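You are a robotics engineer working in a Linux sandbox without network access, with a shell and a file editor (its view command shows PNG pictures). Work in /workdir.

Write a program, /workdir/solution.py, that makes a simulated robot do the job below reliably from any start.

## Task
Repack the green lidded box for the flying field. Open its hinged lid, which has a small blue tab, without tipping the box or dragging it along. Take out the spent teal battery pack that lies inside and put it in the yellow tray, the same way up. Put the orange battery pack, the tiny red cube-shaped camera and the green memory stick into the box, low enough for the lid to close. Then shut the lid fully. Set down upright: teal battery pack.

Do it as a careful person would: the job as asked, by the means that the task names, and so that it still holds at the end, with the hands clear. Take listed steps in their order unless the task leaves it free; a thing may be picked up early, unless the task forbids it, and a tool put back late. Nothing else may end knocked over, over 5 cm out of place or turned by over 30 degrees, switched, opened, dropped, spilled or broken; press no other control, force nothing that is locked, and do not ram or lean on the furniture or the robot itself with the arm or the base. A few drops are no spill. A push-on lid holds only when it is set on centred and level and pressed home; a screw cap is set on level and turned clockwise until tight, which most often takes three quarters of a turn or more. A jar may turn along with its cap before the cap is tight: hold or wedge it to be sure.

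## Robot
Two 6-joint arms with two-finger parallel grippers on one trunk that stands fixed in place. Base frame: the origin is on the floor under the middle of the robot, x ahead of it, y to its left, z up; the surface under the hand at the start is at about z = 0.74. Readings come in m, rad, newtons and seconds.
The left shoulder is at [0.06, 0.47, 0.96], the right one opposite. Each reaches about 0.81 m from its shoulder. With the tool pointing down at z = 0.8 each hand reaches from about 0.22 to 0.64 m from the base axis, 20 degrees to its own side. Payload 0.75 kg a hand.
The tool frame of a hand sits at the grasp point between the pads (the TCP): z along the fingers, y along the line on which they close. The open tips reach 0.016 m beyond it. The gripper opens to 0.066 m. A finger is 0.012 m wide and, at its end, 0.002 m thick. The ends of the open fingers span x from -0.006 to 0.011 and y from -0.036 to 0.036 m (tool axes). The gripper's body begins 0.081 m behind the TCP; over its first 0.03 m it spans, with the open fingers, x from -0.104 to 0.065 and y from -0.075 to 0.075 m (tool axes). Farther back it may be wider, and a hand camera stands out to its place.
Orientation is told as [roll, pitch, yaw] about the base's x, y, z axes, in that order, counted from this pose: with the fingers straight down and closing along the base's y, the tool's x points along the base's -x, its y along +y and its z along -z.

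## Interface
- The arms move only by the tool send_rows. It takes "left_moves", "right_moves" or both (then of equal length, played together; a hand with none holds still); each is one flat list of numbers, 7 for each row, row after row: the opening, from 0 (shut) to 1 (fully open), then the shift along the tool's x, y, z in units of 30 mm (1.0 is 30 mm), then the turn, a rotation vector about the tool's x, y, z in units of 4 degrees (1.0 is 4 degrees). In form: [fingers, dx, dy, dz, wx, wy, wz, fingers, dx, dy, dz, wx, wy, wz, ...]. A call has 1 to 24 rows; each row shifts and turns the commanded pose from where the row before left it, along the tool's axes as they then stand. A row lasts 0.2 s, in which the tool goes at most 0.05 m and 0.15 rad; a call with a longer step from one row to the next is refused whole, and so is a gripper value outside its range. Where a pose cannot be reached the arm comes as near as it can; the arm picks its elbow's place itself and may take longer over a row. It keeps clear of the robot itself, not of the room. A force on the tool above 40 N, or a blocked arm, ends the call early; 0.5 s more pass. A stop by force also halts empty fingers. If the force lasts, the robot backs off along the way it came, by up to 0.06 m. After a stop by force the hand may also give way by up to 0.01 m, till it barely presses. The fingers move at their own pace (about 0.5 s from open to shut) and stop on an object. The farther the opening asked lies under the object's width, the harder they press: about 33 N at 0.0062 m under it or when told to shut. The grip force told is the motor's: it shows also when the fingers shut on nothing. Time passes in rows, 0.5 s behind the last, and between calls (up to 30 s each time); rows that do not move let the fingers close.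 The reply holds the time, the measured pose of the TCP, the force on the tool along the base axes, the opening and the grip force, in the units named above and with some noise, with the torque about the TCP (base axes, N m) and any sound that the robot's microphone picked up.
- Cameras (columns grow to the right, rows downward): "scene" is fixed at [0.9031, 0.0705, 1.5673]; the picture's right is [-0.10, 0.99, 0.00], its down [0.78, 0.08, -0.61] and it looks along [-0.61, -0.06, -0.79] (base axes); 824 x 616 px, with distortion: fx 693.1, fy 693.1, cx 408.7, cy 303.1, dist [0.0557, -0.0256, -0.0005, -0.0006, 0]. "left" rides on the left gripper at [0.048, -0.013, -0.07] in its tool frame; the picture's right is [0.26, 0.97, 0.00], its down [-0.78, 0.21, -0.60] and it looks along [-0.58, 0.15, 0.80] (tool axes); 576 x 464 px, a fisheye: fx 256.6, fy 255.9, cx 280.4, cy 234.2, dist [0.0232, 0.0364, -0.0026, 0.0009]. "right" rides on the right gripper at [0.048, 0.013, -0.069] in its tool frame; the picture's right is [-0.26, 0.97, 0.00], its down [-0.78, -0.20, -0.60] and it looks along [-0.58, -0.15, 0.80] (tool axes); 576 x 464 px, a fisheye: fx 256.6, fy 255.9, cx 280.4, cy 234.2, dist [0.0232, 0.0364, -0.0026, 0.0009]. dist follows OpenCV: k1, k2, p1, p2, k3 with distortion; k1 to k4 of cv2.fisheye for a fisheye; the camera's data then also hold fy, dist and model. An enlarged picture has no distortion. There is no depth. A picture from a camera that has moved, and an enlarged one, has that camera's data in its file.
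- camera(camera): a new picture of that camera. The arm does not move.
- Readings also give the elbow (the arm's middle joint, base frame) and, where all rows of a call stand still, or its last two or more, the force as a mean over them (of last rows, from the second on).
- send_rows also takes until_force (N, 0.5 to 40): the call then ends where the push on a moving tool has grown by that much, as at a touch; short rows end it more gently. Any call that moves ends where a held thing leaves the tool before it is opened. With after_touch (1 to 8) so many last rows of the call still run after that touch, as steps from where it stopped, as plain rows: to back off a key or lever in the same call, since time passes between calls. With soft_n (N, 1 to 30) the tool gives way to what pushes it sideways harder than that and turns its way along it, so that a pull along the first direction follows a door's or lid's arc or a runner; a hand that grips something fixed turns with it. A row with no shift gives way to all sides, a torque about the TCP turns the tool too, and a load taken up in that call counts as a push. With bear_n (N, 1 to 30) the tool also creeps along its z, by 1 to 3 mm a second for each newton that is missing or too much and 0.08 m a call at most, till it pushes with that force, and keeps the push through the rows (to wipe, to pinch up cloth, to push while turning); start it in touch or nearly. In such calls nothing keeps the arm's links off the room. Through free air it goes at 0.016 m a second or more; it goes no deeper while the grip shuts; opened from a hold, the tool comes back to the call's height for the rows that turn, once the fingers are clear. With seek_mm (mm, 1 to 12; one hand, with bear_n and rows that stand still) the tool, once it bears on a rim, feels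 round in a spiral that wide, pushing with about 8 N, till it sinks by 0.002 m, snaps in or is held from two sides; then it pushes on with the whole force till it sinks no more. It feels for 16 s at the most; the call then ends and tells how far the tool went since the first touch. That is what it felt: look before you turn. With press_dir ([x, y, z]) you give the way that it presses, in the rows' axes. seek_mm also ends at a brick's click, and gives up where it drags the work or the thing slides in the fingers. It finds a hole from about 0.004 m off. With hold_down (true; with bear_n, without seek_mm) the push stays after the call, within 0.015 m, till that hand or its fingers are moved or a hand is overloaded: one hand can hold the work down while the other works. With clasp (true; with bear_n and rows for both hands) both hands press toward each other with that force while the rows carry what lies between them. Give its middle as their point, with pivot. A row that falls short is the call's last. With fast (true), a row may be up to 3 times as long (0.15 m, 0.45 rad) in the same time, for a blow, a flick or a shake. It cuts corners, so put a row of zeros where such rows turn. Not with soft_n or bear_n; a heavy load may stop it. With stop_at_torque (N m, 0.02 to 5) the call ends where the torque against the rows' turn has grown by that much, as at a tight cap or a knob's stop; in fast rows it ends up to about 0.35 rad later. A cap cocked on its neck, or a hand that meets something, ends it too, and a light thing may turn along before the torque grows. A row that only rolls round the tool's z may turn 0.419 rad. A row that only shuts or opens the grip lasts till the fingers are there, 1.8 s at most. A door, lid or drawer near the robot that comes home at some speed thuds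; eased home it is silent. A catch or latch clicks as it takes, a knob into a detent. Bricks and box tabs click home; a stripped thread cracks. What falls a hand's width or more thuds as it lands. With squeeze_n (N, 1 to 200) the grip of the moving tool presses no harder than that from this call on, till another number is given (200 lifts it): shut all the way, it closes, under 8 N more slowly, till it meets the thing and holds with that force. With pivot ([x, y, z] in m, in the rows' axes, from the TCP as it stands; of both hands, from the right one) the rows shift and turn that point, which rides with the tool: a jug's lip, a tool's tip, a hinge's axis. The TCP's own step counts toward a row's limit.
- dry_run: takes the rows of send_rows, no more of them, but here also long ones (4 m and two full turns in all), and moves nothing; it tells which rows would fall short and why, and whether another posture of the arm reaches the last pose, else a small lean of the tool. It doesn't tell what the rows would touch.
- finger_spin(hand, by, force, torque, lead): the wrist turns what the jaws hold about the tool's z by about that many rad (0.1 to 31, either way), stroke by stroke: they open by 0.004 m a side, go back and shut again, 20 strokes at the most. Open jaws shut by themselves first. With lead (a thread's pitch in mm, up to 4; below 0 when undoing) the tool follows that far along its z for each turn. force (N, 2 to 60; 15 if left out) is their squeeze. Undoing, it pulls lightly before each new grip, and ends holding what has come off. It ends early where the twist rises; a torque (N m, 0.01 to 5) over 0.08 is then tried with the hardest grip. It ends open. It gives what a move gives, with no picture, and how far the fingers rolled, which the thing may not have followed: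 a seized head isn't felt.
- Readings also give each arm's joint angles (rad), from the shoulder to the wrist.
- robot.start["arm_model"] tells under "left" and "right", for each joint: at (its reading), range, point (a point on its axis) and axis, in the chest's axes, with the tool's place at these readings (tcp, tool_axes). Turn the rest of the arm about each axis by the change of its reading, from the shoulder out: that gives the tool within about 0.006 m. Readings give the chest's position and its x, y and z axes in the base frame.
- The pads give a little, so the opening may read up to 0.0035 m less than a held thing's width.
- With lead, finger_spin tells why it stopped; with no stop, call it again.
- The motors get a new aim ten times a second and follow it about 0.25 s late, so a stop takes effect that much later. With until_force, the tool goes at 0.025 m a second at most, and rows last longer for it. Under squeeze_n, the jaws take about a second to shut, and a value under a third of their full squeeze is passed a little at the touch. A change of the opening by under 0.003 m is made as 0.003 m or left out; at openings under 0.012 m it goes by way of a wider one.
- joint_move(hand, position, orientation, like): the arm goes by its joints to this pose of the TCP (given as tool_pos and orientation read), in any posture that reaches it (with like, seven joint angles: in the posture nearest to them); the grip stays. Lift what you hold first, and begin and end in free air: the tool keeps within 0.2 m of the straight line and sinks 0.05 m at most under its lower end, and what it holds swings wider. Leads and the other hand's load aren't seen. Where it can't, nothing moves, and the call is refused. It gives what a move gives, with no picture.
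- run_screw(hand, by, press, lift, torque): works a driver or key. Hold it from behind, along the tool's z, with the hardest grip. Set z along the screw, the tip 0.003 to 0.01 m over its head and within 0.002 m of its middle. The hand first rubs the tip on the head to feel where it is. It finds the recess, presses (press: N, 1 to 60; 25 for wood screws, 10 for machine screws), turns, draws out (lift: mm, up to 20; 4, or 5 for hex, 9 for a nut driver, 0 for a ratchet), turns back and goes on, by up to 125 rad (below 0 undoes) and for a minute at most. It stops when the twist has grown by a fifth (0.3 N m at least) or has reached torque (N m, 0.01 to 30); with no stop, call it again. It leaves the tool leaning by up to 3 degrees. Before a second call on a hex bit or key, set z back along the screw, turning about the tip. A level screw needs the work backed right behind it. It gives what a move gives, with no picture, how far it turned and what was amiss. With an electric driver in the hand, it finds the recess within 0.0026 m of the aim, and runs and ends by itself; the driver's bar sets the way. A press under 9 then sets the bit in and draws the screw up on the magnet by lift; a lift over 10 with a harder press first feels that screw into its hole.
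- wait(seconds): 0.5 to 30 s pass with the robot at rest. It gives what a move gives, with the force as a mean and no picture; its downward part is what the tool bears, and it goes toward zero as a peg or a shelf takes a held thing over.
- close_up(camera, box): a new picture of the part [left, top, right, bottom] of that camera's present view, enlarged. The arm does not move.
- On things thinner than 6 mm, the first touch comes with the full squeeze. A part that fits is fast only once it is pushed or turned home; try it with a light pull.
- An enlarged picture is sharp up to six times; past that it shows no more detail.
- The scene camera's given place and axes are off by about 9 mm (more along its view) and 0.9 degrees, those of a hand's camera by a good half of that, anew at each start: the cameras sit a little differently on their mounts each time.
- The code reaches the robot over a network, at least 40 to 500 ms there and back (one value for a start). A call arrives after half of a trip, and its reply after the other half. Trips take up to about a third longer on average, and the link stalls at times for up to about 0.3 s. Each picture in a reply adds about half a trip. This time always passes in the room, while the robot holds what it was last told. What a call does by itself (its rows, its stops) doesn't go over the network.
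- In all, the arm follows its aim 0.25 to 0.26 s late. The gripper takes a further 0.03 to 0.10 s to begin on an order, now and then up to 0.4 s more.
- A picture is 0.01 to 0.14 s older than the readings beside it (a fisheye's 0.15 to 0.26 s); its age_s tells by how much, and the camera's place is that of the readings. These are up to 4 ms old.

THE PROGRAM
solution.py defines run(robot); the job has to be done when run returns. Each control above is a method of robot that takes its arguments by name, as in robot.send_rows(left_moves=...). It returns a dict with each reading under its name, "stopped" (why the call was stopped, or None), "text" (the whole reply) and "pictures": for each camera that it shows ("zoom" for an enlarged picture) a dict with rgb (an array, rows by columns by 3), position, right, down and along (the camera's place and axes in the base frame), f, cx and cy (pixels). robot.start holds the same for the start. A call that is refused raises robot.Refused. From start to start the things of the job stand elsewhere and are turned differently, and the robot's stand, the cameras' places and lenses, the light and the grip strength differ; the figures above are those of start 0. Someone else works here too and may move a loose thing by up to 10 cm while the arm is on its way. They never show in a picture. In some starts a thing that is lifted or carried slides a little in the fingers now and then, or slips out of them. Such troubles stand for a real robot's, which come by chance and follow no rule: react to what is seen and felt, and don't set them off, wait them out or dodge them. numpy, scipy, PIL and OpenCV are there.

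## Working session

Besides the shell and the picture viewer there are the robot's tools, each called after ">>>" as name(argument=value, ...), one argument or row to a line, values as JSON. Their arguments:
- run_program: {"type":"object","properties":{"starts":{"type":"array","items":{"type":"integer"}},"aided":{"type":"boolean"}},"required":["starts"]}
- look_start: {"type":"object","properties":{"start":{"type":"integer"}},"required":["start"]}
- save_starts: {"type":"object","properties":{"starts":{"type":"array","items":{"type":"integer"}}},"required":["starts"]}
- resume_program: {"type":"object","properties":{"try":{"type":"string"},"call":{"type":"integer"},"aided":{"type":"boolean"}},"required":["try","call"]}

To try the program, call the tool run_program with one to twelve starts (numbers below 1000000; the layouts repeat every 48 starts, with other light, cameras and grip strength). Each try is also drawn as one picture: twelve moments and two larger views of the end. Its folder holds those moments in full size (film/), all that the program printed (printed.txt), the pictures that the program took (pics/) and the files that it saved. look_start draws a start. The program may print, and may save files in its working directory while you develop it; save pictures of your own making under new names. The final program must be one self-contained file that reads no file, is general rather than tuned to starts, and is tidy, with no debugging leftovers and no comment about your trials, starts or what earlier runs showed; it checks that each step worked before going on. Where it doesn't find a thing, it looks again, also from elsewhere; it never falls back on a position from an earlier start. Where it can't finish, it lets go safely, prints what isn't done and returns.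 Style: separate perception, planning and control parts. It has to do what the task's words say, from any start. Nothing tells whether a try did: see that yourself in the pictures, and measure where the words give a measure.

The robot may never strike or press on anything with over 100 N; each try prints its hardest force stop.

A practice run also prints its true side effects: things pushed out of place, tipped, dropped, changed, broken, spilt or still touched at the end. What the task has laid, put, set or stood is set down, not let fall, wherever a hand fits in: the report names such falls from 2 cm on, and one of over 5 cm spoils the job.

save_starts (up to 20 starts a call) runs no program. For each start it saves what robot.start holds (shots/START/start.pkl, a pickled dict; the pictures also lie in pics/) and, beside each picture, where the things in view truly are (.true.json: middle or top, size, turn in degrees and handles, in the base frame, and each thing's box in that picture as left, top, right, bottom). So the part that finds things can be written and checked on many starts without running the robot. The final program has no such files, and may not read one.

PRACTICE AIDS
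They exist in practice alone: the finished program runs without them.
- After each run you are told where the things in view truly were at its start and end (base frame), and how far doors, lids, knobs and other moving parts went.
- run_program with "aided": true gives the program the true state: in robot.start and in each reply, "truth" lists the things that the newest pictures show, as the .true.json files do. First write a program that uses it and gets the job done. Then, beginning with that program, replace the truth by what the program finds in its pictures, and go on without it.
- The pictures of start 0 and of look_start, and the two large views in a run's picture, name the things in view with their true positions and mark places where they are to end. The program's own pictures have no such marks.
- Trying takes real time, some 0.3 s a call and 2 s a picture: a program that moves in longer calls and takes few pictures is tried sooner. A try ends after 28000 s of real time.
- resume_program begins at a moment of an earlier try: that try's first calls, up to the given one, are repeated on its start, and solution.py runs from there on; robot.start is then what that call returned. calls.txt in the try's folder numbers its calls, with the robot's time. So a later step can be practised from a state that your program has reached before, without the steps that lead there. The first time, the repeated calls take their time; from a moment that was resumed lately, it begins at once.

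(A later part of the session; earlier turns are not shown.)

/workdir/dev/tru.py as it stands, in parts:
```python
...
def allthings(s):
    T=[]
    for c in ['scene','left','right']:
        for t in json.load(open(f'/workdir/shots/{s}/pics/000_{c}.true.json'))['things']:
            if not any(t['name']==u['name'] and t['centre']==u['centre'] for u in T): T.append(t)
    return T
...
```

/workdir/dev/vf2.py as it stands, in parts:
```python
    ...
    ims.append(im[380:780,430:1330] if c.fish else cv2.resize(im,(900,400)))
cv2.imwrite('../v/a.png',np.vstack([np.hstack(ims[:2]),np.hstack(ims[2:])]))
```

View /workdir/v/a.png

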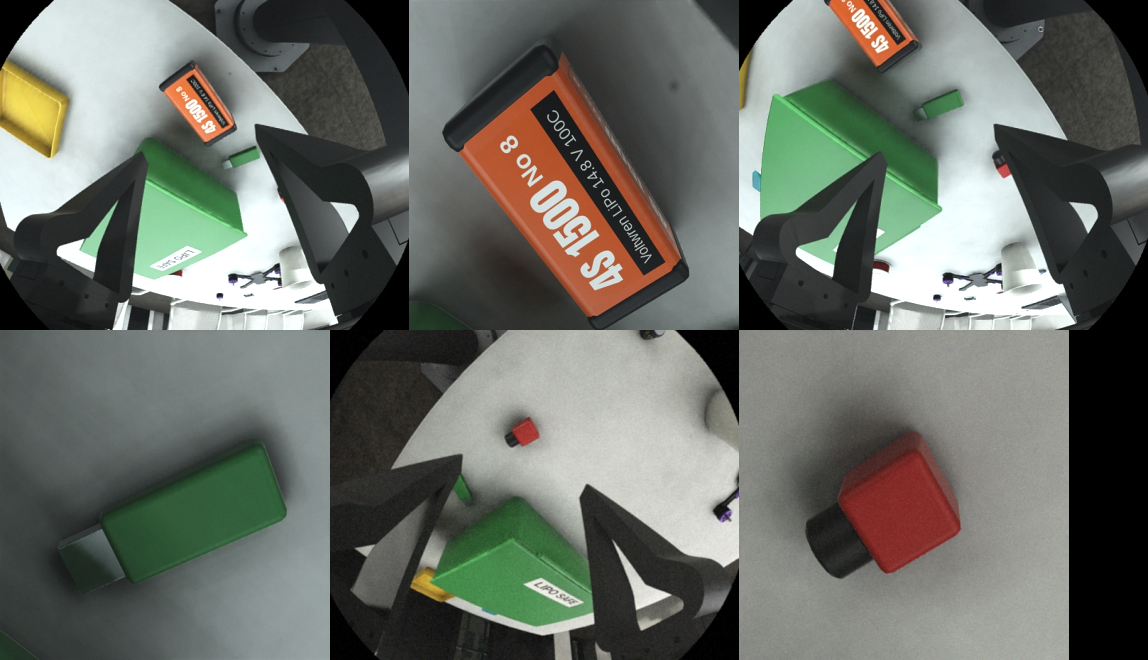

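```bash
cd /workdir; ls; ls src dev; cat src/a_geometry.py
```

```text
dev
mont.py
pics
runs
shots
solution.py
src
start0
summ.py
v
dev:
__pycache__
cal.pkl
cal.py
catch_run.py
chk.py
ex.py
exp.py
fing.py
fitlib.py
geo.py
hyst.py
hyst2.py
hyst3.py
hyst4.py
hyst_run.py
kin.py
kp.py
lib.py
mkcal.py
mp.py
mv.py
t.py
tarm.py
tru.py
vf.py
vf2.py
x005.pkl

src:
a_geometry.py
d_control.py
import numpy as np
import cv2
from scipy import ndimage
from scipy.spatial import ConvexHull
from scipy.spatial.transform import Rotation

# ----------------------------------------------------------------------------
# Geometry
# ----------------------------------------------------------------------------

X, Y, Z = np.eye(3)
DOWN = np.diag([-1.0, 1.0, -1.0])
rad = np.radians


def unit(v):
    v = np.asarray(v, float)
    return v / (np.linalg.norm(v, axis=-1, keepdims=True) + 1e-12)


def turn(vector):
    """Rotation matrix of a rotation vector."""
    return Rotation.from_rotvec(np.asarray(vector, float)).as_matrix()


def turn_vector(matrix):
    return Rotation.from_matrix(matrix).as_rotvec()


def about(axis, angle):
    """Rotation matrices about the base axis number `axis`, for any array of angles."""
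    angle = np.asarray(angle, float)
    i, j = (axis + 1) % 3, (axis + 2) % 3
    m = np.zeros(angle.shape + (3, 3))
    m[..., axis, axis] = 1.0
    m[..., i, i] = m[..., j, j] = np.cos(angle)
    m[..., j, i] = np.sin(angle)
    m[..., i, j] = -m[..., j, i]
    return m


def rot_x(angle):
    return about(0, angle)


def rot_y(angle):
    return about(1, angle)


def rot_z(angle):
    return about(2, angle)


def wrap(angle, period=2 * np.pi):
    return (angle + period / 2) % period - period / 2


class Kinematics:
    """Nominal model of one arm. Joints: waist, shoulder, elbow, forearm roll, wrist pitch, wrist roll."""

    REAL = [0, 1, 3, 4, 5, 6]

    def __init__(self, start, side):
        model = start["arm_model"][side]
        mirror = np.sign(model["axis"][0][2])
        self.signs = np.array([mirror, 1, 1, mirror, 1, mirror])
        shoulder, elbow, wrist = (np.array(model["point"][i]) for i in (1, 3, 5))
        self.shoulder = shoulder + start["chest position"]
        self.upper = np.linalg.norm(elbow - shoulder)
        self.fore = np.linalg.norm(wrist - elbow)
        self.hand = np.linalg.norm(np.array(model["tcp"]) - wrist)
        heading = rot_z(mirror * model["at"][0]) @ X
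        self.crook = np.arctan2((elbow - shoulder) @ heading, (elbow - shoulder)[2]) - model["at"][1]
        self.low, self.high = np.array(model["range"], float)[self.REAL].T

    def from_reading(self, angles):
        return np.array(angles)[self.REAL] * self.signs

    def to_reading(self, q):
        return [float(v) for v in np.insert(q * self.signs, 2, 0.0)]

    def links(self, q):
        """Elbow, wrist, TCP, tool axes and joint axes, for any array of joint vectors."""
        q = np.asarray(q, float)
        waist = rot_z(q[..., 0])
        elbow = self.shoulder + self.upper * (waist @ rot_y(q[..., 1] + self.crook))[..., 2]
        fore = waist @ rot_y(q[..., 1] + q[..., 2]) @ rot_z(q[..., 3])
        wrist = elbow + self.fore * fore[..., 2]
        tool = fore @ rot_y(q[..., 4]) @ rot_z(q[..., 5])
        axes = np.stack([waist[..., 2], waist[..., 1], waist[..., 1], fore[..., 2], fore[..., 1], tool[..., 2]], -2)
        return elbow, wrist, wrist + self.hand * tool[..., 2], tool, axes

    def pose(self, q):
        return self.links(q)[2:4]

    def jacobian(self, q):
        elbow, wrist, tcp, _, axes = self.links(q)
        pivots = np.array([self.shoulder, self.shoulder, elbow, wrist, wrist, wrist])
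        return np.vstack([np.cross(axes, tcp - pivots).T, axes.T])

    def weight(self, q):
        """Rough torque (N m) of the arm's own weight about each joint."""
        elbow, wrist, _, tool, axes = self.links(q)
        hand = wrist + 0.08 * tool[..., 2] - 0.01 * tool[..., 0]
        masses = [(1, 0.8, (self.shoulder + elbow) / 2), (2, 0.8, (elbow + wrist) / 2), (5, 0.9, hand)]
        pivots = [self.shoulder, self.shoulder, elbow, wrist, wrist, wrist]
        torque = np.zeros(np.shape(q))
        for i in range(1, 6):
            lever = sum(mass * (centre - pivots[i]) for last, mass, centre in masses if last >= i)
            torque[..., i] = 9.8 * (lever[..., 0] * axes[..., i, 1] - lever[..., 1] * axes[..., i, 0])
        return torque

    def solve(self, position, tool, near=None, margin=0.0):
        """Elbow-up joint vector for a pose, or None. The wrist bends down unless `near` has it otherwise."""
        reach = position - self.hand * tool[:, 2] - self.shoulder
        span = np.linalg.norm(reach)
        cosine = (span ** 2 - self.upper ** 2 - self.fore ** 2) / (2 * self.upper * self.fore)
        if abs(cosine) > 1:
            return None
        bend = np.arccos(cosine)
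        lift = np.arctan2(np.hypot(*reach[:2]), reach[2])
        lift -= np.arctan2(self.fore * np.sin(bend), self.upper + self.fore * cosine)
        q = np.array([np.arctan2(reach[1], reach[0]), lift - self.crook, bend + self.crook, 0, 0, 0])
        m = (rot_z(q[0]) @ rot_y(q[1] + q[2])).T @ tool
        q[3:] = np.arctan2(m[1, 2], m[0, 2]), np.arccos(np.clip(m[2, 2], -1, 1)), np.arctan2(m[2, 1], -m[2, 0])
        if near is not None:
            if abs(wrap(q[3] - near[3])) > np.pi / 2:
                q[3:] = q[3] + np.pi, -q[4], q[5] + np.pi
            q[[3, 5]] = near[[3, 5]] + wrap(q[[3, 5]] - near[[3, 5]])
        return q if np.all((q > self.low + margin) & (q < self.high - margin)) else None


def frame(z_axis, y_hint):
    """Tool axes with the given z and a y as near to the hint as can be."""
    z = unit(z_axis)
    y = unit(y_hint - z * (z @ y_hint))
    return np.column_stack([np.cross(y, z), y, z])
```

```bash
cd /workdir; cat src/d_control.py; cat dev/ex.py; cat dev/catch_run.py
```

```text
# ----------------------------------------------------------------------------
# Control
# ----------------------------------------------------------------------------

OPEN_WIDTH = 0.066
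ROW_SHIFT, ROW_TURN = 0.03, rad(4)


class Arm:
    """One arm: what it reads, what it is told, and what is known of the errors between the two and the truth."""

    SAG = np.array([0, 3.18, 1.5, 19, 9, 0]) * 1e-3
    PLAY = np.array([2.5, 11, 7, 3, 3.4, 3.2]) * 1e-3
    PLAY_BY_WEIGHT = np.array([0, 1.2, 0, 0, 0, 0]) * 1e-3
    STIFFNESS = np.array([172.0, 320.0, 370.0, 62.0, 130.0, 30.0])

    def __init__(self, start, side):
        self.side = side
        self.kin = Kinematics(start, side)
        self.offset, self.flex, self.shift = np.zeros(6), np.zeros(6), np.zeros(3)
        self.read(start)
        self.opening = self.width
        self.forget_command()

    def read(self, reply):
        """Take the joints from the readings, sharpened by the steadier reading of the tool's pose."""
        q = self.kin.from_reading(reply[self.side + "_joint angles"])
        position, tool = self.kin.pose(q)
        told = Rotation.from_euler("xyz", reply[self.side + "_orientation"]).as_matrix() @ DOWN
        miss = np.r_[reply[self.side + "_tool_pos"] - position, turn_vector(told @ tool.T)]
        jac = self.kin.jacobian(q)
        self.q = q + jac.T @ np.linalg.solve(jac @ jac.T + np.diag([0.01] * 3 + [0.1] * 3), miss)
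        self.force = np.array(reply[self.side + "_wrist_force"])
        self.width = reply[self.side + "_width"]
        self.grip_force = reply[self.side + "_grip_force"]

    def forget_command(self):
        """After a stop the robot takes the pose that it has reached as its command."""
        self.aim, self.goal = self.q.copy(), self.q.copy()
        self.way, self.trim, self.load = np.zeros((3, 6))

    def true_joints(self, q):
        return q + self.offset + self.flex * self.kin.weight(q)

    def pose(self, q=None):
        """True position and axes of the tool at these (or the present) joint readings."""
        position, tool = self.kin.pose(self.true_joints(self.q if q is None else q))
        return position + self.shift, tool

    def point(self, local, q=None):
        position, tool = self.pose(q)
        return position + tool @ local

    def solve(self, position, tool, near=None, margin=0.03):
        """Joint readings at which the tool truly has this pose, or None."""
        q = self.kin.solve(position - self.shift, tool, near, margin)
        return None if q is None else q - self.offset - self.flex * self.kin.weight(q)

    def line(self, position, tool=None, step=0.02, since=None):
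        """Joint path on which the tool goes straight to a pose, or None if the arm cannot follow."""
        q = self.goal if since is None else since
        begin, axes = self.pose(q)
        swing = np.zeros(3) if tool is None else turn_vector(tool @ axes.T)
        count = int(max(np.linalg.norm(position - begin), 0.2 * np.linalg.norm(swing)) / step - 1e-6) + 1
        path = []
        for share in np.arange(1, count + 1) / count:
            q = self.solve(begin + share * (position - begin), turn(share * swing) @ axes, q)
            if q is None:
                return None
            path.append(q)
        return path

    def torques(self, force, local=np.zeros(3)):
        """Joint torques with which a point of the tool pushes on something with this force."""
        return self.kin.jacobian(self.q).T @ np.r_[force, np.cross(self.pose()[1] @ local, force)]

    def aim_for(self, q, load=None):
        """The command that brings the joints to q against sag and friction, there to exert these torques."""
        load = self.load if load is None else load
        change = q - self.goal + (load - self.load) / self.STIFFNESS
        self.way = np.where(abs(change) > 3e-4, np.sign(change), self.way)
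        self.goal, self.load = q, load
        weight = self.kin.weight(q)
        friction = self.way * (self.PLAY + self.PLAY_BY_WEIGHT * abs(weight))
        return q - self.SAG * weight + friction + load / self.STIFFNESS + self.trim

    def rows_needed(self, begin, end):
        (p0, p1), (r0, r1) = self.kin.pose(np.array([begin, end]))
        return int(max(np.linalg.norm(p1 - p0) / 0.045, np.linalg.norm(turn_vector(r1 @ r0.T)) / 0.135)) + 1

    def row(self, aim, opening):
        (p0, p1), (r0, r1) = self.kin.pose(np.array([self.aim, aim]))
        self.aim = aim
        share = np.clip(opening / OPEN_WIDTH, 0, 1)
        return [float(v) for v in (share, *(r0.T @ (p1 - p0) / ROW_SHIFT), *(turn_vector(r0.T @ r1) / ROW_TURN))]


class Rig:
    """Both arms and the link to the robot."""

    def __init__(self, robot):
        self.robot = robot
        self.left, self.right = self.arms = [Arm(robot.start, side) for side in ("left", "right")]
        self.reply = robot.start

    def take(self, reply):
        self.reply = reply
        for arm in self.arms:
            arm.read(reply)
            if reply["stopped"]:
                arm.forget_command()
        return not reply["stopped"]

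    def play(self, steps, **options):
        """Play {arm: [(joints, opening, load), ...]}, a step a row; False if the robot stopped early."""
        rows = {arm: [] for arm in steps}
        for index in range(max(len(s) for s in steps.values())):
            moves = {}
            for arm, path in steps.items():
                q, opening, load = path[min(index, len(path) - 1)]
                moves[arm] = (arm.aim, arm.aim_for(q, load))
                arm.opening = arm.opening if opening is None else opening
            count = max(arm.rows_needed(*move) for arm, move in moves.items())
            for arm, (begin, end) in moves.items():
                rows[arm] += [arm.row(aim, arm.opening) for aim in np.linspace(begin, end, count + 1)[1:]]
        for first in range(0, len(next(iter(rows.values()))), 24):
            moves = {arm.side + "_moves": sum(r[first:first + 24], []) for arm, r in rows.items()}
            if not self.take(self.robot.send_rows(**moves, **options)):
                return False
        return True

    def follow(self, arm, path, opening=None, **options):
        return self.play({arm: [(q, opening, None) for q in path]}, **options)

    def jump(self, arm, q):
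        """Let the robot bring the arm to q by its joints; this also fixes its command."""
        position, tool = arm.kin.pose(q)
        orientation = Rotation.from_matrix(tool @ DOWN).as_euler("xyz")
        done = self.take(self.robot.joint_move(hand=arm.side, position=position.tolist(),
                                               orientation=orientation.tolist(), like=arm.kin.to_reading(q)))
        arm.forget_command()
        if done:
            arm.aim = q.copy()
        return done

    def settle(self, arm, tolerance=0.0012):
        """In free air, take out what the arm still lacks of its goal."""
        for _ in range(3):
            if np.linalg.norm(arm.pose()[0] - arm.pose(arm.goal)[0]) < tolerance:
                break
            lack = arm.goal - arm.q
            arm.trim = np.clip(arm.trim + 0.8 * lack * (np.sign(lack) == arm.way), -0.03, 0.03)
            goal, arm.goal = arm.goal, arm.goal - lack * (abs(lack) > 0.002)
            if not self.follow(arm, [goal]):
                return False
        return True
import pickle
exec(open('/workdir/src/a_geometry.py').read()); exec(open('/workdir/src/d_control.py').read())
np.set_printoptions(suppress=True,linewidth=220,precision=1)
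CAL=pickle.load(open('/workdir/dev/cal.pkl','rb'))
def setup(robot,S=None):
    if S is not None: robot.start={**pickle.load(open(f'/workdir/shots/{S}/start.pkl','rb')),**robot.start}
    b=np.array({t['name']:t for t in robot.start['truth']}['battery safe']['centre']); b[2]=0.74
    S={0.544:0}.get(round(b[0],3),13) if S is None else S; g=Rig(robot)
    for a in g.arms:
        x=CAL[S,a.side]; a.offset=x[:6]*a.kin.signs; a.flex=x[12:18]; a.shift=x[18:21]
    def st(tag,pr=(0.004,0,.016),pl=(0.004,0,.016)):
        T={t['name']:t for t in g.reply['truth']}; B=T['battery safe']; r,l=g.right,g.left
        print(tag,'R',(r.point(np.array(pr))-b)*1000,r.force,'w%.1f g%.0f'%(r.width*1e3,r.grip_force),'L',(l.point(np.array(pl))-b)*1000,l.force,'box',(np.array(B['centre'])-b-[0,0,.035])*1000,B['yaw'],B['tilt'],'lid',T['battery safe lid']['now'],*[l for l in g.reply['text'].split('\n') if not l.startswith(('left','right','chest','t:'))])
        return T
    def to(a,p,R,local=(0,0,0),jump=False,opening=None,step=0.02,settle=True):
        p=np.array(p,float)-R@np.array(local,float)
        if jump:
            q=a.solve(p,R); assert q is not None,('unreachable',a.side); g.jump(a,q)
        path=a.line(p,R,step); assert path is not None,('no line',a.side)
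        g.follow(a,path,opening)
        if settle: g.settle(a)
    return b,g,st,to
def ori(m,t,edge,az=0):
    R=frame(np.array([0,m*np.sin(rad(t)),-np.cos(rad(t))]),X)
    return rot_z(rad(-m*az))@(R@rot_z(np.pi) if R[2,0]*edge<0 else R)
exec(open('/workdir/dev/ex.py').read())
def run(robot):
    b,g,st,to=setup(robot); r,l=g.right,g.left; log=[]
    def T(): 
        t={t['name']:t for t in g.reply['truth']}; return t['battery safe lid']['now'],t['battery safe']['tilt']
    L=ori(-1,30,-1); M=np.array([-.002,0,.016])
    to(l,b+[-.04,.12,.16],L,M,jump=True,opening=0.066); to(l,b+[-.04,.086,.055],L,M)
    w=.046; R=rot_z(rad(-3))@rot_y(rad(24))@ori(1,50,1); sg=np.sign(R[0,1]); B=np.array([.009,-sg*(w/2+.001),.016]); A=np.array([.009,sg*w/2,.016])
    to(r,b+[-.05,-.11,.17],R,B,jump=True,opening=w); to(r,b+[-.05,-.105,.062],R,B,settle=False); to(r,b+[-.05,-.086,.062],R,B)
    def show(tag):
        p=r.point(B); print(tag,'B',(p-b)*1e3,'lag %.1f'%((p[2]-r.point(B,r.goal)[2])*1e3),'A',(r.point(A)-b)*1e3,'lag %.1f'%((r.point(A)[2]-r.point(A,r.goal)[2])*1e3),r.force,'tq%.2f'%g.reply['right_torque'][1],'L',(l.point(M)-b)*1e3,T(),*[l for l in g.reply['text'].split('\n') if not l.startswith(('left','right','chest','t:'))])
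    to(l,b+[-.04,.080,.055],L,M,settle=False,step=.003); to(r,b+[-.05,-.080,.062],R,B,settle=False,step=.003)
    def squeeze(H,V): g.play({r:[(r.goal,None,r.torques(H*Y-V*Z,B))]*2,l:[(l.goal,None,l.torques(-H*Y,M))]*2})
    squeeze(8,0); squeeze(16,0); show('squeezed')
    for k in range(7):
        g.follow(r,r.line(r.pose(r.goal)[0]+.002*Z,step=.002)); show('up')
    g.follow(r,r.line(r.pose(r.goal)[0]+(r.point(B)-r.point(B,r.goal))[2]*Z,step=.002))
    squeeze(22,4); show('down'); squeeze(25,6); show('down')
    robot.camera(camera='right')
    for k in range(14):
        pb=r.point(B,r.goal); R=rot_y(rad(-1.5))@r.pose(r.goal)[1]
        g.follow(r,r.line(pb-R@B,R,step=.002)); show('roll')
        if T()[0]>2.5 or T()[1]>4 or g.reply['stopped']: break
    robot.camera(camera='right'); robot.camera(camera='scene')
    g.play({a:[(a.goal,None,a.load*k) for k in (.6,.3,0)] for a in (r,l)}); show('free'); st('free',B,M)
    to(r,r.point(B)+[0,-.03,0],r.pose()[1],B,settle=False,step=.003); st('out',B,M)
```

```bash
cd /workdir; cat dev/lib.py dev/fitlib.py dev/fing.py dev/tru.py dev/mp.py; cat dev/cal.py
```

```text
import numpy as np, cv2, pickle
from scipy.spatial.transform import Rotation as Rot
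DOWN=np.diag([-1.,1.,-1.])
def rv(v): return Rot.from_rotvec(np.asarray(v,float)).as_matrix()
def vr(R): return Rot.from_matrix(R).as_rotvec()
def rpy2R(o): return Rot.from_euler('xyz',o).as_matrix()@DOWN
def R2rpy(R): return Rot.from_matrix(R@DOWN).as_euler('xyz')
def Rz(a): return rv([0,0,a])
def Rx(a): return rv([a,0,0])
def Ry(a): return rv([0,a,0])
D=np.radians
def unit(v): v=np.asarray(v,float); return v/np.linalg.norm(v,axis=-1,keepdims=True)
class Cam:
    def __init__(s,p):
        s.p=np.array(p['position'],float); R=np.array([p['right'],p['down'],p['along']],float).T
        u,_,vt=np.linalg.svd(R); s.R=u@vt
        s.f=np.array([p['f'],p.get('fy',p['f'])]); s.c=np.array([p['cx'],p['cy']])
        s.dist=np.array(p.get('dist',[0]*5),float); s.fish=p.get('model')=='fisheye'; s.rgb=p.get('rgb')
        s.K=np.array([[s.f[0],0,s.c[0]],[0,s.f[1],s.c[1]],[0,0,1]])
    def rays(s,uv):
        uv=np.asarray(uv,float).reshape(-1,2)
        if s.fish:
            m=(uv-s.c)/s.f; td=np.linalg.norm(m,axis=1)+1e-12; t=td.copy(); k=s.dist
            for _ in range(8):
                t2=t*t; t-= (t*(1+t2*(k[0]+t2*(k[1]+t2*(k[2]+t2*k[3]))))-td)/(1+t2*(3*k[0]+t2*(5*k[1]+t2*(7*k[2]+t2*9*k[3]))))
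            return np.c_[m*(np.sin(t)/td)[:,None],np.cos(t)]
        m=cv2.undistortPoints(uv[:,None],s.K,s.dist)[:,0]
        return unit(np.c_[m,np.ones(len(m))])
    def projc(s,X):
        X=np.asarray(X,float).reshape(-1,3)
        if s.fish:
            r=np.hypot(X[:,0],X[:,1])+1e-12; t=np.arctan2(r,X[:,2]); t2=t*t; k=s.dist
            return X[:,:2]*(t*(1+t2*(k[0]+t2*(k[1]+t2*(k[2]+t2*k[3]))))/r)[:,None]*s.f+s.c
        return cv2.projectPoints(X,np.zeros(3),np.zeros(3),s.K,s.dist)[0][:,0]
    def proj(s,X): return s.projc((np.asarray(X,float).reshape(-1,3)-s.p)@s.R)
    def onplane(s,uv,z):
        r=s.rays(uv)@s.R.T; return s.p+r*((z-s.p[2])/r[:,2])[:,None]
class Arm:
    def __init__(s,robot,side,r=None):
        s.robot=robot; s.side=side; s.read(r or robot.start); s.Rc=s.R.copy(); s.pc=s.p.copy(); s.grip=s.r[side+'_width']/0.066 if s.r[side+'_grip_force']<3 else 0.
    def read(s,r):
        s.r=r; s.p=np.array(r[s.side+'_tool_pos']); s.R=rpy2R(r[s.side+'_orientation']); s.q=np.array(r[s.side+'_joint angles']); s.F=np.array(r[s.side+'_wrist_force'])
        if r.get('stopped'): print('STOP',r['stopped'])
    def path(s,poses,step=0.03,rot=0.12,grip=None,**kw):
        """poses: commanded poses"""
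        if grip is not None: s.grip=grip
        rows=[]
        for p,R in poses:
            dp=p-s.pc; w=vr(s.Rc.T@R); n=max(1,int(np.ceil(max(np.linalg.norm(dp)/step,np.linalg.norm(w)/rot))))
            for i in range(n):
                rows.append([min(1,max(0,s.grip)),*(s.Rc.T@dp/n/0.03),*(w/n/D(4))]); s.Rc=s.Rc@rv(w/n)
            s.pc=np.array(p,float)
        for i in range(0,len(rows),24):
            s.read(s.robot.send_rows(**{s.side+'_moves':[float(x) for r in rows[i:i+24] for x in r]},**kw))
            if s.r['stopped']: break
        return s.r
    def go(s,p,R=None,fix=1,**kw):
        p=np.array(p,float); R=s.R if R is None else R
        for i in range(fix+1):
            s.path([(s.pc+p-s.p, R@s.R.T@s.Rc)],**kw)
            if s.r['stopped']: break
    def hold(s,grip,n=3,**kw):
        s.grip=grip; s.read(s.robot.send_rows(**{s.side+'_moves':[grip,0,0,0,0,0,0]*n},**kw))
    def show(s,tag=''):
        print(tag,'t',s.r['t'],'p',s.p,'off',np.round((s.p-s.pc)*1000,1),'rot',np.round(np.degrees(vr(s.R@s.Rc.T)),1),'F',s.F,'w',s.r[s.side+'_width'],s.r[s.side+'_grip_force'],{k:v for k,v in s.r.items() if 'sound' in k or 'hear' in k})
from lib import *
from scipy.spatial import ConvexHull
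from scipy.optimize import least_squares
from scipy import ndimage as ndi
class Convex:
    def __init__(s,V):
        s.V=np.asarray(V,float); h=ConvexHull(s.V); s.eq=h.equations; s.c=s.V.mean(0)
        E=[]
        for f,(tri,nb) in enumerate(zip(h.simplices,h.neighbors)):
            for k in range(3):
                g=nb[k]
                if g>f and s.eq[f,:3]@s.eq[g,:3]<1-1e-9: E.append((tri[(k+1)%3],tri[(k+2)%3],f,g))
        s.E=np.array(E)
    def sil(s,o):
        fr=s.eq[:,:3]@o+s.eq[:,3]>0; e=s.E[fr[s.E[:,2]]!=fr[s.E[:,3]]]
        return s.V[e[:,0]],s.V[e[:,1]]
    def dist(s,o,rays):
        a,b=s.sil(o); n=unit(np.cross(a-o,b-o)); n*=-np.sign(n@(s.c-o))[:,None]
        return (rays@n.T).max(1)
def block(lo,hi): return np.array([[x,y,z] for x in(lo[0],hi[0]) for y in(lo[1],hi[1]) for z in(lo[2],hi[2])])
def rrect(a,b,r,z,n=4):
    t=np.linspace(0,np.pi/2,n)
    return np.array([[sx*(a-r+r*np.cos(u)),sy*(b-r+r*np.sin(u)),z] for sx in(-1,1) for sy in(-1,1) for u in t])
def balance(rgb):
    im=cv2.GaussianBlur(rgb.astype(np.float32),(0,0),0.8)
    mx=im.max(2); mn=im.min(2); grey=(mx-mn)<0.3*mx
    sel=grey&(mx>np.percentile(mx[grey],70))
    w=np.median(im[sel],0); return im/w
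def hsv(im):
    h=cv2.cvtColor(im.astype(np.float32),cv2.COLOR_RGB2HSV); return h[...,0],h[...,1],h[...,2]
def green(im):
    H,S,V=hsv(im); return (H>95)&(H<160)&(S>0.2)&(S*V>0.04)
def edge_points(im,mask,step=2):
    cs,_=cv2.findContours(mask.astype(np.uint8),cv2.RETR_EXTERNAL,cv2.CHAIN_APPROX_NONE)
    P=np.vstack([c[::step,0] for c in cs]).astype(float)
    sm=cv2.GaussianBlur(mask.astype(np.float32),(0,0),2.0)
    gy,gx=np.gradient(sm); i=P.astype(int); N=-np.c_[gx[i[:,1],i[:,0]],gy[i[:,1],i[:,0]]]; N/=np.linalg.norm(N,axis=1,keepdims=True)+1e-9
    ts=np.arange(-3,4.01,0.5); X=P[:,None]+N[:,None]*ts[None,:,None]
    prof=cv2.remap(im.astype(np.float32),X[...,0].astype(np.float32),X[...,1].astype(np.float32),cv2.INTER_LINEAR)
    cin=prof[:,:2].mean(1); cout=prof[:,-2:].mean(1); d=cout-cin
    u=np.clip(((prof-cin[:,None])*d[:,None]).sum(2)/((d*d).sum(1)[:,None]+1e-9),0,1)
    t=ts[0]-0.25+0.5*(1-u).sum(1)
    return P+N*t[:,None],cout
from fitlib import *
np.set_printoptions(suppress=True,linewidth=200)
def fingers(g,w):
    xa,xb,th,yi,sa,sb,so,si=g; L=0.04; out=[]
    for s in(-1,1):
        V=[[x,s*(w/2+y),0.016] for x in(xa,xb) for y in(yi,yi+th)]+[[x,s*(w/2+y),0.016-L] for x in(xa+sa*L,xb-sb*L) for y in(yi+si*L,yi+th+so*L)]
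        out.append(Convex(V))
    return out
g0=np.array([0.009,-0.0015,0.0015,0.0,0.21,0.30,0.48,0.06])
def getdata(pic,r,side):
    c=Cam(pic); p=np.array(r[side+'_tool_pos']); R=rpy2R(r[side+'_orientation']); w=r[side+'_width']
    o=R.T@(c.p-p); Rc=R.T@c.R
    im=balance(c.rgb); v=im.max(2)
    tips=c.projc((np.array([[0.003,s*w/2,0.016] for s in(-1,1)])-o)@Rc); rad=c.f[0]*0.15
    Ps=[]
    for t,s in zip(tips,(-1,1)):
        seed=c.projc((np.array([[0.005,s*(w/2+0.004),0.0]])-o)@Rc)[0]
        m=v<0.42; yy,xx=np.mgrid[:v.shape[0],:v.shape[1]]; m&=np.hypot(xx-t[0],yy-t[1])<rad*1.7
        lab,n=ndi.label(m)
        if n==0: return None
        m=lab==1+np.argmax(np.bincount(lab.ravel())[1:])
        P,co=edge_points(im,m,step=max(1,int(c.f[0]/256))); ok=(co.min(1)>0.55)&(np.linalg.norm(P-t,axis=1)<rad*1.3)
        if ok.sum()<60 or ok.sum()<0.9*(np.linalg.norm(P-t,axis=1)<rad*1.3).sum(): continue
        Ps.append(P[ok])
    if not Ps: return None
    return dict(o=o,rays=c.rays(np.vstack(Ps))@Rc.T,w=w,n=len(Ps))
def res(x,G,g,cache={}):
    out=[]
    for d in G:
        k=(g.tobytes(),round(d['w'],4))
        if k not in cache: cache[k]=fingers(g,d['w'])
        out.append(np.min([m.dist(d['o']+x[:3],d['rays']@rv(x[3:]).T) for m in cache[k]],0)*256/np.sqrt(len(G)))
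    return np.concatenate(out)
sg=np.r_[[.003]*3,[.005]*3]
def fit(G,g,x=None):
    scs=[10,10,6,4,3,2,1,1,1] if x is None else [1,1,1]
    x=np.zeros(6) if x is None else x
    for sc in scs:
        r=res(x,G,g); w=1/(1+(r*np.sqrt(len(G))/sc)**2)/sc; Jx=np.array([(res(x+np.eye(6)[i]*1e-5,G,g)-r)/1e-5 for i in range(6)]).T
        x=x-np.linalg.solve(Jx.T@(w[:,None]*Jx)+np.diag(1/sg**2),Jx.T@(w*r)+x/sg**2)
    return x
if __name__=='__main__':
  groups={}
  for s in range(48):
    st=pickle.load(open(f'../shots/{s}/start.pkl','rb'))
    for side in('left','right'):
        d=getdata(st['pictures'][side],st,side)
        if d: groups.setdefault((s,side),[]).append(d)
  for s,f in [(0,'005_start0'),(6,'005_start6'),(13,'005_start13'),(40,'008_start40')]:
    for e in pickle.load(open(f'../runs/{f}/log.pkl','rb'))['log']:
        if e['tag'] in('face','side','z0','full0','z0.3','full0.3'): continue
        d=getdata(e['pic'],e['r'],e['side'])
        if d: groups.setdefault((s,e['side']),[]).append(d)
  print(len(groups),sum(1 for G in groups.values() if sum(d['n'] for d in G)>1))
  g=g0.copy(); X={k:fit(G,g) for k,G in groups.items()}
  groups={k:G for k,G in groups.items() if np.median(abs(res(X[k],G,g)))*np.sqrt(len(G))<1.0}; X={k:X[k] for k in groups}; print(len(X))
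  for it in range(8):
    n=len(g); A=np.zeros((n,n));B=np.zeros(n)
    for k,G in groups.items():
        x=X[k]=fit(G,g,X[k]); r=res(x,G,g); w=1/(1+r**2*len(G))
        Jg=np.array([(res(x,G,g+np.eye(n)[i]*1e-5)-r)/1e-5 for i in range(n)]).T; Jx=np.array([(res(x+np.eye(6)[i]*1e-5,G,g)-r)/1e-5 for i in range(6)]).T
        H=Jx.T@(w[:,None]*Jx)+np.diag(1/sg**2); C=Jg.T@(w[:,None]*Jx)
        A+=Jg.T@(w[:,None]*Jg)-C@np.linalg.solve(H,C.T); B+=Jg.T@(w*r)-C@np.linalg.solve(H,Jx.T@(w*r)+x/sg**2)
    P=np.diag([1e6]*4+[1e2]*4); g=g-np.linalg.solve(A+P,B+P@(g-g0))
  print(np.round(g*1000,2))
  XX=np.array(list(X.values())); print(XX.mean(0)*1000,XX.std(0)*1000)
  for k,G in groups.items():
    if k[0] in(0,6,13,40): print(k,len(G),np.round(X[k][:3]*1000,1),np.round(np.degrees(X[k][3:]),2),np.round(np.median(abs(res(X[k],G,g)))*np.sqrt(len(G)),2))
import numpy as np,pickle,json
def allthings(s):
    T=[]
    for c in ['scene','left','right']:
        for t in json.load(open(f'/workdir/shots/{s}/pics/000_{c}.true.json'))['things']:
            if not any(t['name']==u['name'] and t['centre']==u['centre'] for u in T): T.append(t)
    return T
def start(s): return pickle.load(open(f'/workdir/shots/{s}/start.pkl','rb'))
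import cv2,numpy as np,glob,sys
# montage of a run's own pictures: mp.py RUN [first last] 
f=[x for x in sorted(glob.glob(f'/workdir/runs/{sys.argv[1]}*/pics/*.png')) if '/000_' not in x]
if len(sys.argv)>2: f=[x for x in f if any(a in x.split('/')[-1] for a in sys.argv[2:])]
im=[cv2.imread(x) for x in f]; print([x.split('/')[-1] for x in f]); H=464 if len(im)<=3 else 330
im=[cv2.resize(i,(int(i.shape[1]*H/i.shape[0]),H),interpolation=cv2.INTER_AREA) for i in im]
n=3 if len(im)<=6 else 4; rows=[np.hstack(im[i:i+n]) for i in range(0,len(im),n)]; W=max(r.shape[1] for r in rows)
cv2.imwrite('/workdir/v/a.png',np.clip(np.vstack([np.pad(r,((0,0),(0,W-r.shape[1]),(0,0))) for r in rows])*1.3,0,255).astype('uint8'))
from fitlib import *
from kin import *
np.set_printoptions(suppress=True,linewidth=200)
g=np.array([120,80,10.4,1.4,119.8,80,81.1,70.9,73])/1000
a,b,r,ta,la,lf,lb,z0,z1=g
M=[Convex(np.vstack([rrect(a-ta,b-ta,r,0),rrect(a,b,r,0.07)])),Convex(block([-la,-lf,z0],[la,lb,z1]))]
X={(s,k):x for s,k,x in pickle.load(open('x005.pkl','rb'))}
for s in [0,6,13]:
  L=pickle.load(open(f'../runs/005_start{s}/log.pkl','rb')); T={t['name']:t for t in L['start']['truth']}; b=np.array(T['battery safe']['centre']); b[2]=0.74
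  for sd in ['right','left']:
    ch=Chain(L['start'],sd); data=[]
    for k,e in enumerate(L['log']):
        if e['side']!=sd: continue
        c=Cam(e['pic']); im=balance(c.rgb); m=green(im); lab,n=ndi.label(m); m=lab==1+np.argmax(np.bincount(lab.ravel())[1:])
        P,co=edge_points(im,m); ok=(co.min(1)>0.3)&(co.max(1)-co.min(1)<0.1); P=P[ok]
        q=np.array(e['r'][sd+'_joint angles'])[J]; p,R,PP,A=ch.fk(q,True)
        tau=np.array([sum(m_*np.cross(c_-PP[i],[0,0,-9.8])@A[i] for j,m_,c_ in [(1,.8,(PP[1]+PP[2])/2),(2,.8,(PP[2]+PP[4])/2),(5,.9,PP[4]+.08*R[:,2]-0.01*R[:,0])] if j>=i) for i in range(6)])
        data.append(dict(k=k,c=c,rays=c.rays(P)@c.R.T,p=p,R=R,Jq=ch.jac(q),tau=tau,sg=np.sign(q-ch.ik(e['pc'],e['Rc'],q))))
    def pose(x,d):
        e=d['Jq']@(x[:6]+x[12:18]*d['tau']); e[:3]+=d['R']@x[6:9]; e[3:]+=d['R']@x[9:12]; e[:3]+=x[18:21]; return e
    def res(e,d):
        R=rv(e[3:]); o=d['p']+e[:3]+R@(d['c'].p-d['p'])-b; r=d['rays']@R.T
        return np.min([m.dist(o,r) for m in M],0)*256
    sg=np.r_[[.04]*6,[.004]*3,[.01]*3,[.01]*6,[.003]*3]
    x=least_squares(lambda x:np.r_[np.concatenate([(pose(x,d)-X[s,d['k']])/np.r_[[.003]*3,[.01]*3] for d in data]),x/sg],np.zeros(21),loss='cauchy',x_scale=sg).x
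    for sc in [2,1,.5]:
        x=least_squares(lambda x:np.r_[np.concatenate([res(pose(x,d),d) for d in data])/2,x/sg],x,loss='cauchy',f_scale=sc/2,x_scale=sg).x
    print(s,sd,'dq',np.round(np.degrees(x[:6]),1),'he',np.round(x[6:9]*1000,1),np.round(np.degrees(x[9:12]),1),'k',np.round(x[12:18]*1000,1),'base',np.round(x[18:]*1000,1))
    print('   med',np.round([np.median(abs(res(pose(x,d),d))) for d in data],2))
    print('   dz',np.round([pose(x,d)[2]*1000 for d in data],1))
```

View /workdir/shots/13/pics/000_scene.png

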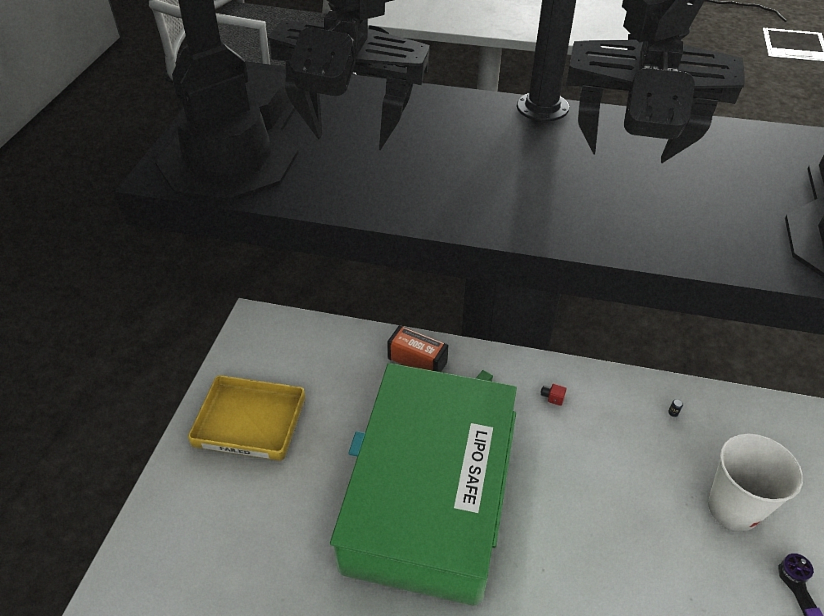

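```bash
cd /workdir; cat shots/13/pics/000_scene.true.json | head -c 3500; echo; ls runs; ls runs/025_start13/pics runs/026*/pics runs/027*/pics runs/028*/pics
```

```text
{"time_s": 0.0, "things": [{"name": "battery safe lid", "centre": [0.51, -0.049, 0.813], "handles": [[0.51, -0.136, 0.813]], "moves": "turns", "axis": [-1.0, 0.0, 0.0], "pivot": [0.51, 0.033, 0.811], "now": -0.0, "shut_open": [0.0, 115.0], "box": [330, 363, 517, 580]}, {"name": "yellow reject tray", "centre": [0.463, -0.291, 0.75], "size": [0.12, 0.1, 0.02], "yaw": 93.0, "tilt": 0, "foot_top_z": [0.74, 0.76], "box": [188, 375, 306, 461]}, {"name": "battery pack", "centre": [0.319, -0.105, 0.759], "size": [0.074, 0.035, 0.038], "yaw": -105.0, "tilt": 0, "foot_top_z": [0.74, 0.778], "box": [387, 325, 449, 372]}, {"name": "battery safe", "centre": [0.51, -0.048, 0.775], "size": [0.24, 0.16, 0.07], "yaw": 0.0, "tilt": 0, "foot_top_z": [0.74, 0.81], "box": [333, 546, 487, 606]}, {"name": "mini camera", "centre": [0.34, 0.08, 0.749], "size": [0.019, 0.03, 0.019], "yaw": -8.0, "tilt": 0, "foot_top_z": [0.74, 0.759], "box": [540, 383, 567, 405]}, {"name": "memory stick", "centre": [0.345, -0.017, 0.744], "size": [0.049, 0.017, 0.008], "yaw": -24.0, "tilt": 0, "foot_top_z": [0.74, 0.748], "box": [476, 370, 493, 381]}, {"name": "capacitor", "centre": [0.329, 0.232, 0.751], "size": [0.013, 0.013, 0.022], "yaw": 45.0, "tilt": 0, "foot_top_z": [0.74, 0.762], "box": [668, 399, 683, 417]}, {"name": "paper cup", "centre": [0.451, 0.295, 0.786], "size": [0.078, 0.074, 0.092], "yaw": 133.0, "tilt": 0, "foot_top_z": [0.74, 0.832], "box": [708, 433, 803, 532]}, {"name": "capacitor", "centre": [0.387, 0.353, 0.751], "size": [0.013, 0.013, 0.022], "yaw": 96.0, "tilt": 0, "foot_top_z": [0.74, 0.762]}]}
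004_start0
005_start0
005_start13
005_start6
006_start0
007_start0
008_start40
009_start40
010_start0
011_start0
012_start0
013_start0
014_start0
014_start13
015_start0
015_start13
016_start0
016_start13
017_start0
018_start0
018_start13
018_start6
019_start13
020_start13
021_start13
022_start13
023_start13
024_start13
025_start13
026_start13
027_start13
028_start13
runs/025_start13/pics:
093_right.json
093_right.png
094_scene.json
094_scene.png

runs/027_start13/pics:
120_right.json
120_right.png
121_scene.json
121_scene.png
122_zoom.json
122_zoom.png

runs/028_start13/pics:
000_left.json
000_left.png
000_right.json
000_right.png
000_scene.json
000_scene.png
007_right.json
007_right.png
008_zoom.json
008_zoom.png
014_right.json
014_right.png
015_zoom.json
015_zoom.png
025_left.json
025_left.png
026_zoom.json
026_zoom.pngls: cannot access 'runs/026*/pics': No such file or directory
```

```bash
cd /workdir/dev; python mp.py 028; cp ../v/a.png ../v/b.png; cat > plan48.py <<'E'
from tru import *
import cv2
W=260;H=250;S=330
tiles=[]
for s in range(48):
    im=np.full((H,W,3),235,np.uint8)
    def px(p): return (int(W*0.55-p[1]*S*0.95),int(H-(p[0]-0.1)*S))
    for t in allthings(s):
        if 'size' not in t: continue
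        a,b=t['size'][:2]; y=np.radians(t['yaw']); c=np.array(t['centre'][:2]); R=np.array([[np.cos(y),-np.sin(y)],[np.sin(y),np.cos(y)]])
        P=np.array([px(c+R@[i*a/2,j*b/2]) for i,j in[(1,1),(1,-1),(-1,-1),(-1,1)]])
        col={'battery safe':(60,160,60),'yellow reject tray':(0,200,230),'battery pack':(0,110,250),'mini camera':(0,0,220),'memory stick':(0,90,0)}.get(t['name'],(110,110,110))
        cv2.fillPoly(im,[P],col)
    cv2.putText(im,str(s),(4,16),0,.6,(0,0,0),1); im[:,0]=0; im[0]=0
    tiles.append(im[:215])
cv2.imwrite('../v/a.png',np.vstack([np.hstack(tiles[i:i+8]) for i in range(0,48,8)]))
E
python plan48.py
```

```text
['007_right.png', '008_zoom.png', '014_right.png', '015_zoom.png', '025_left.png', '026_zoom.png']
```

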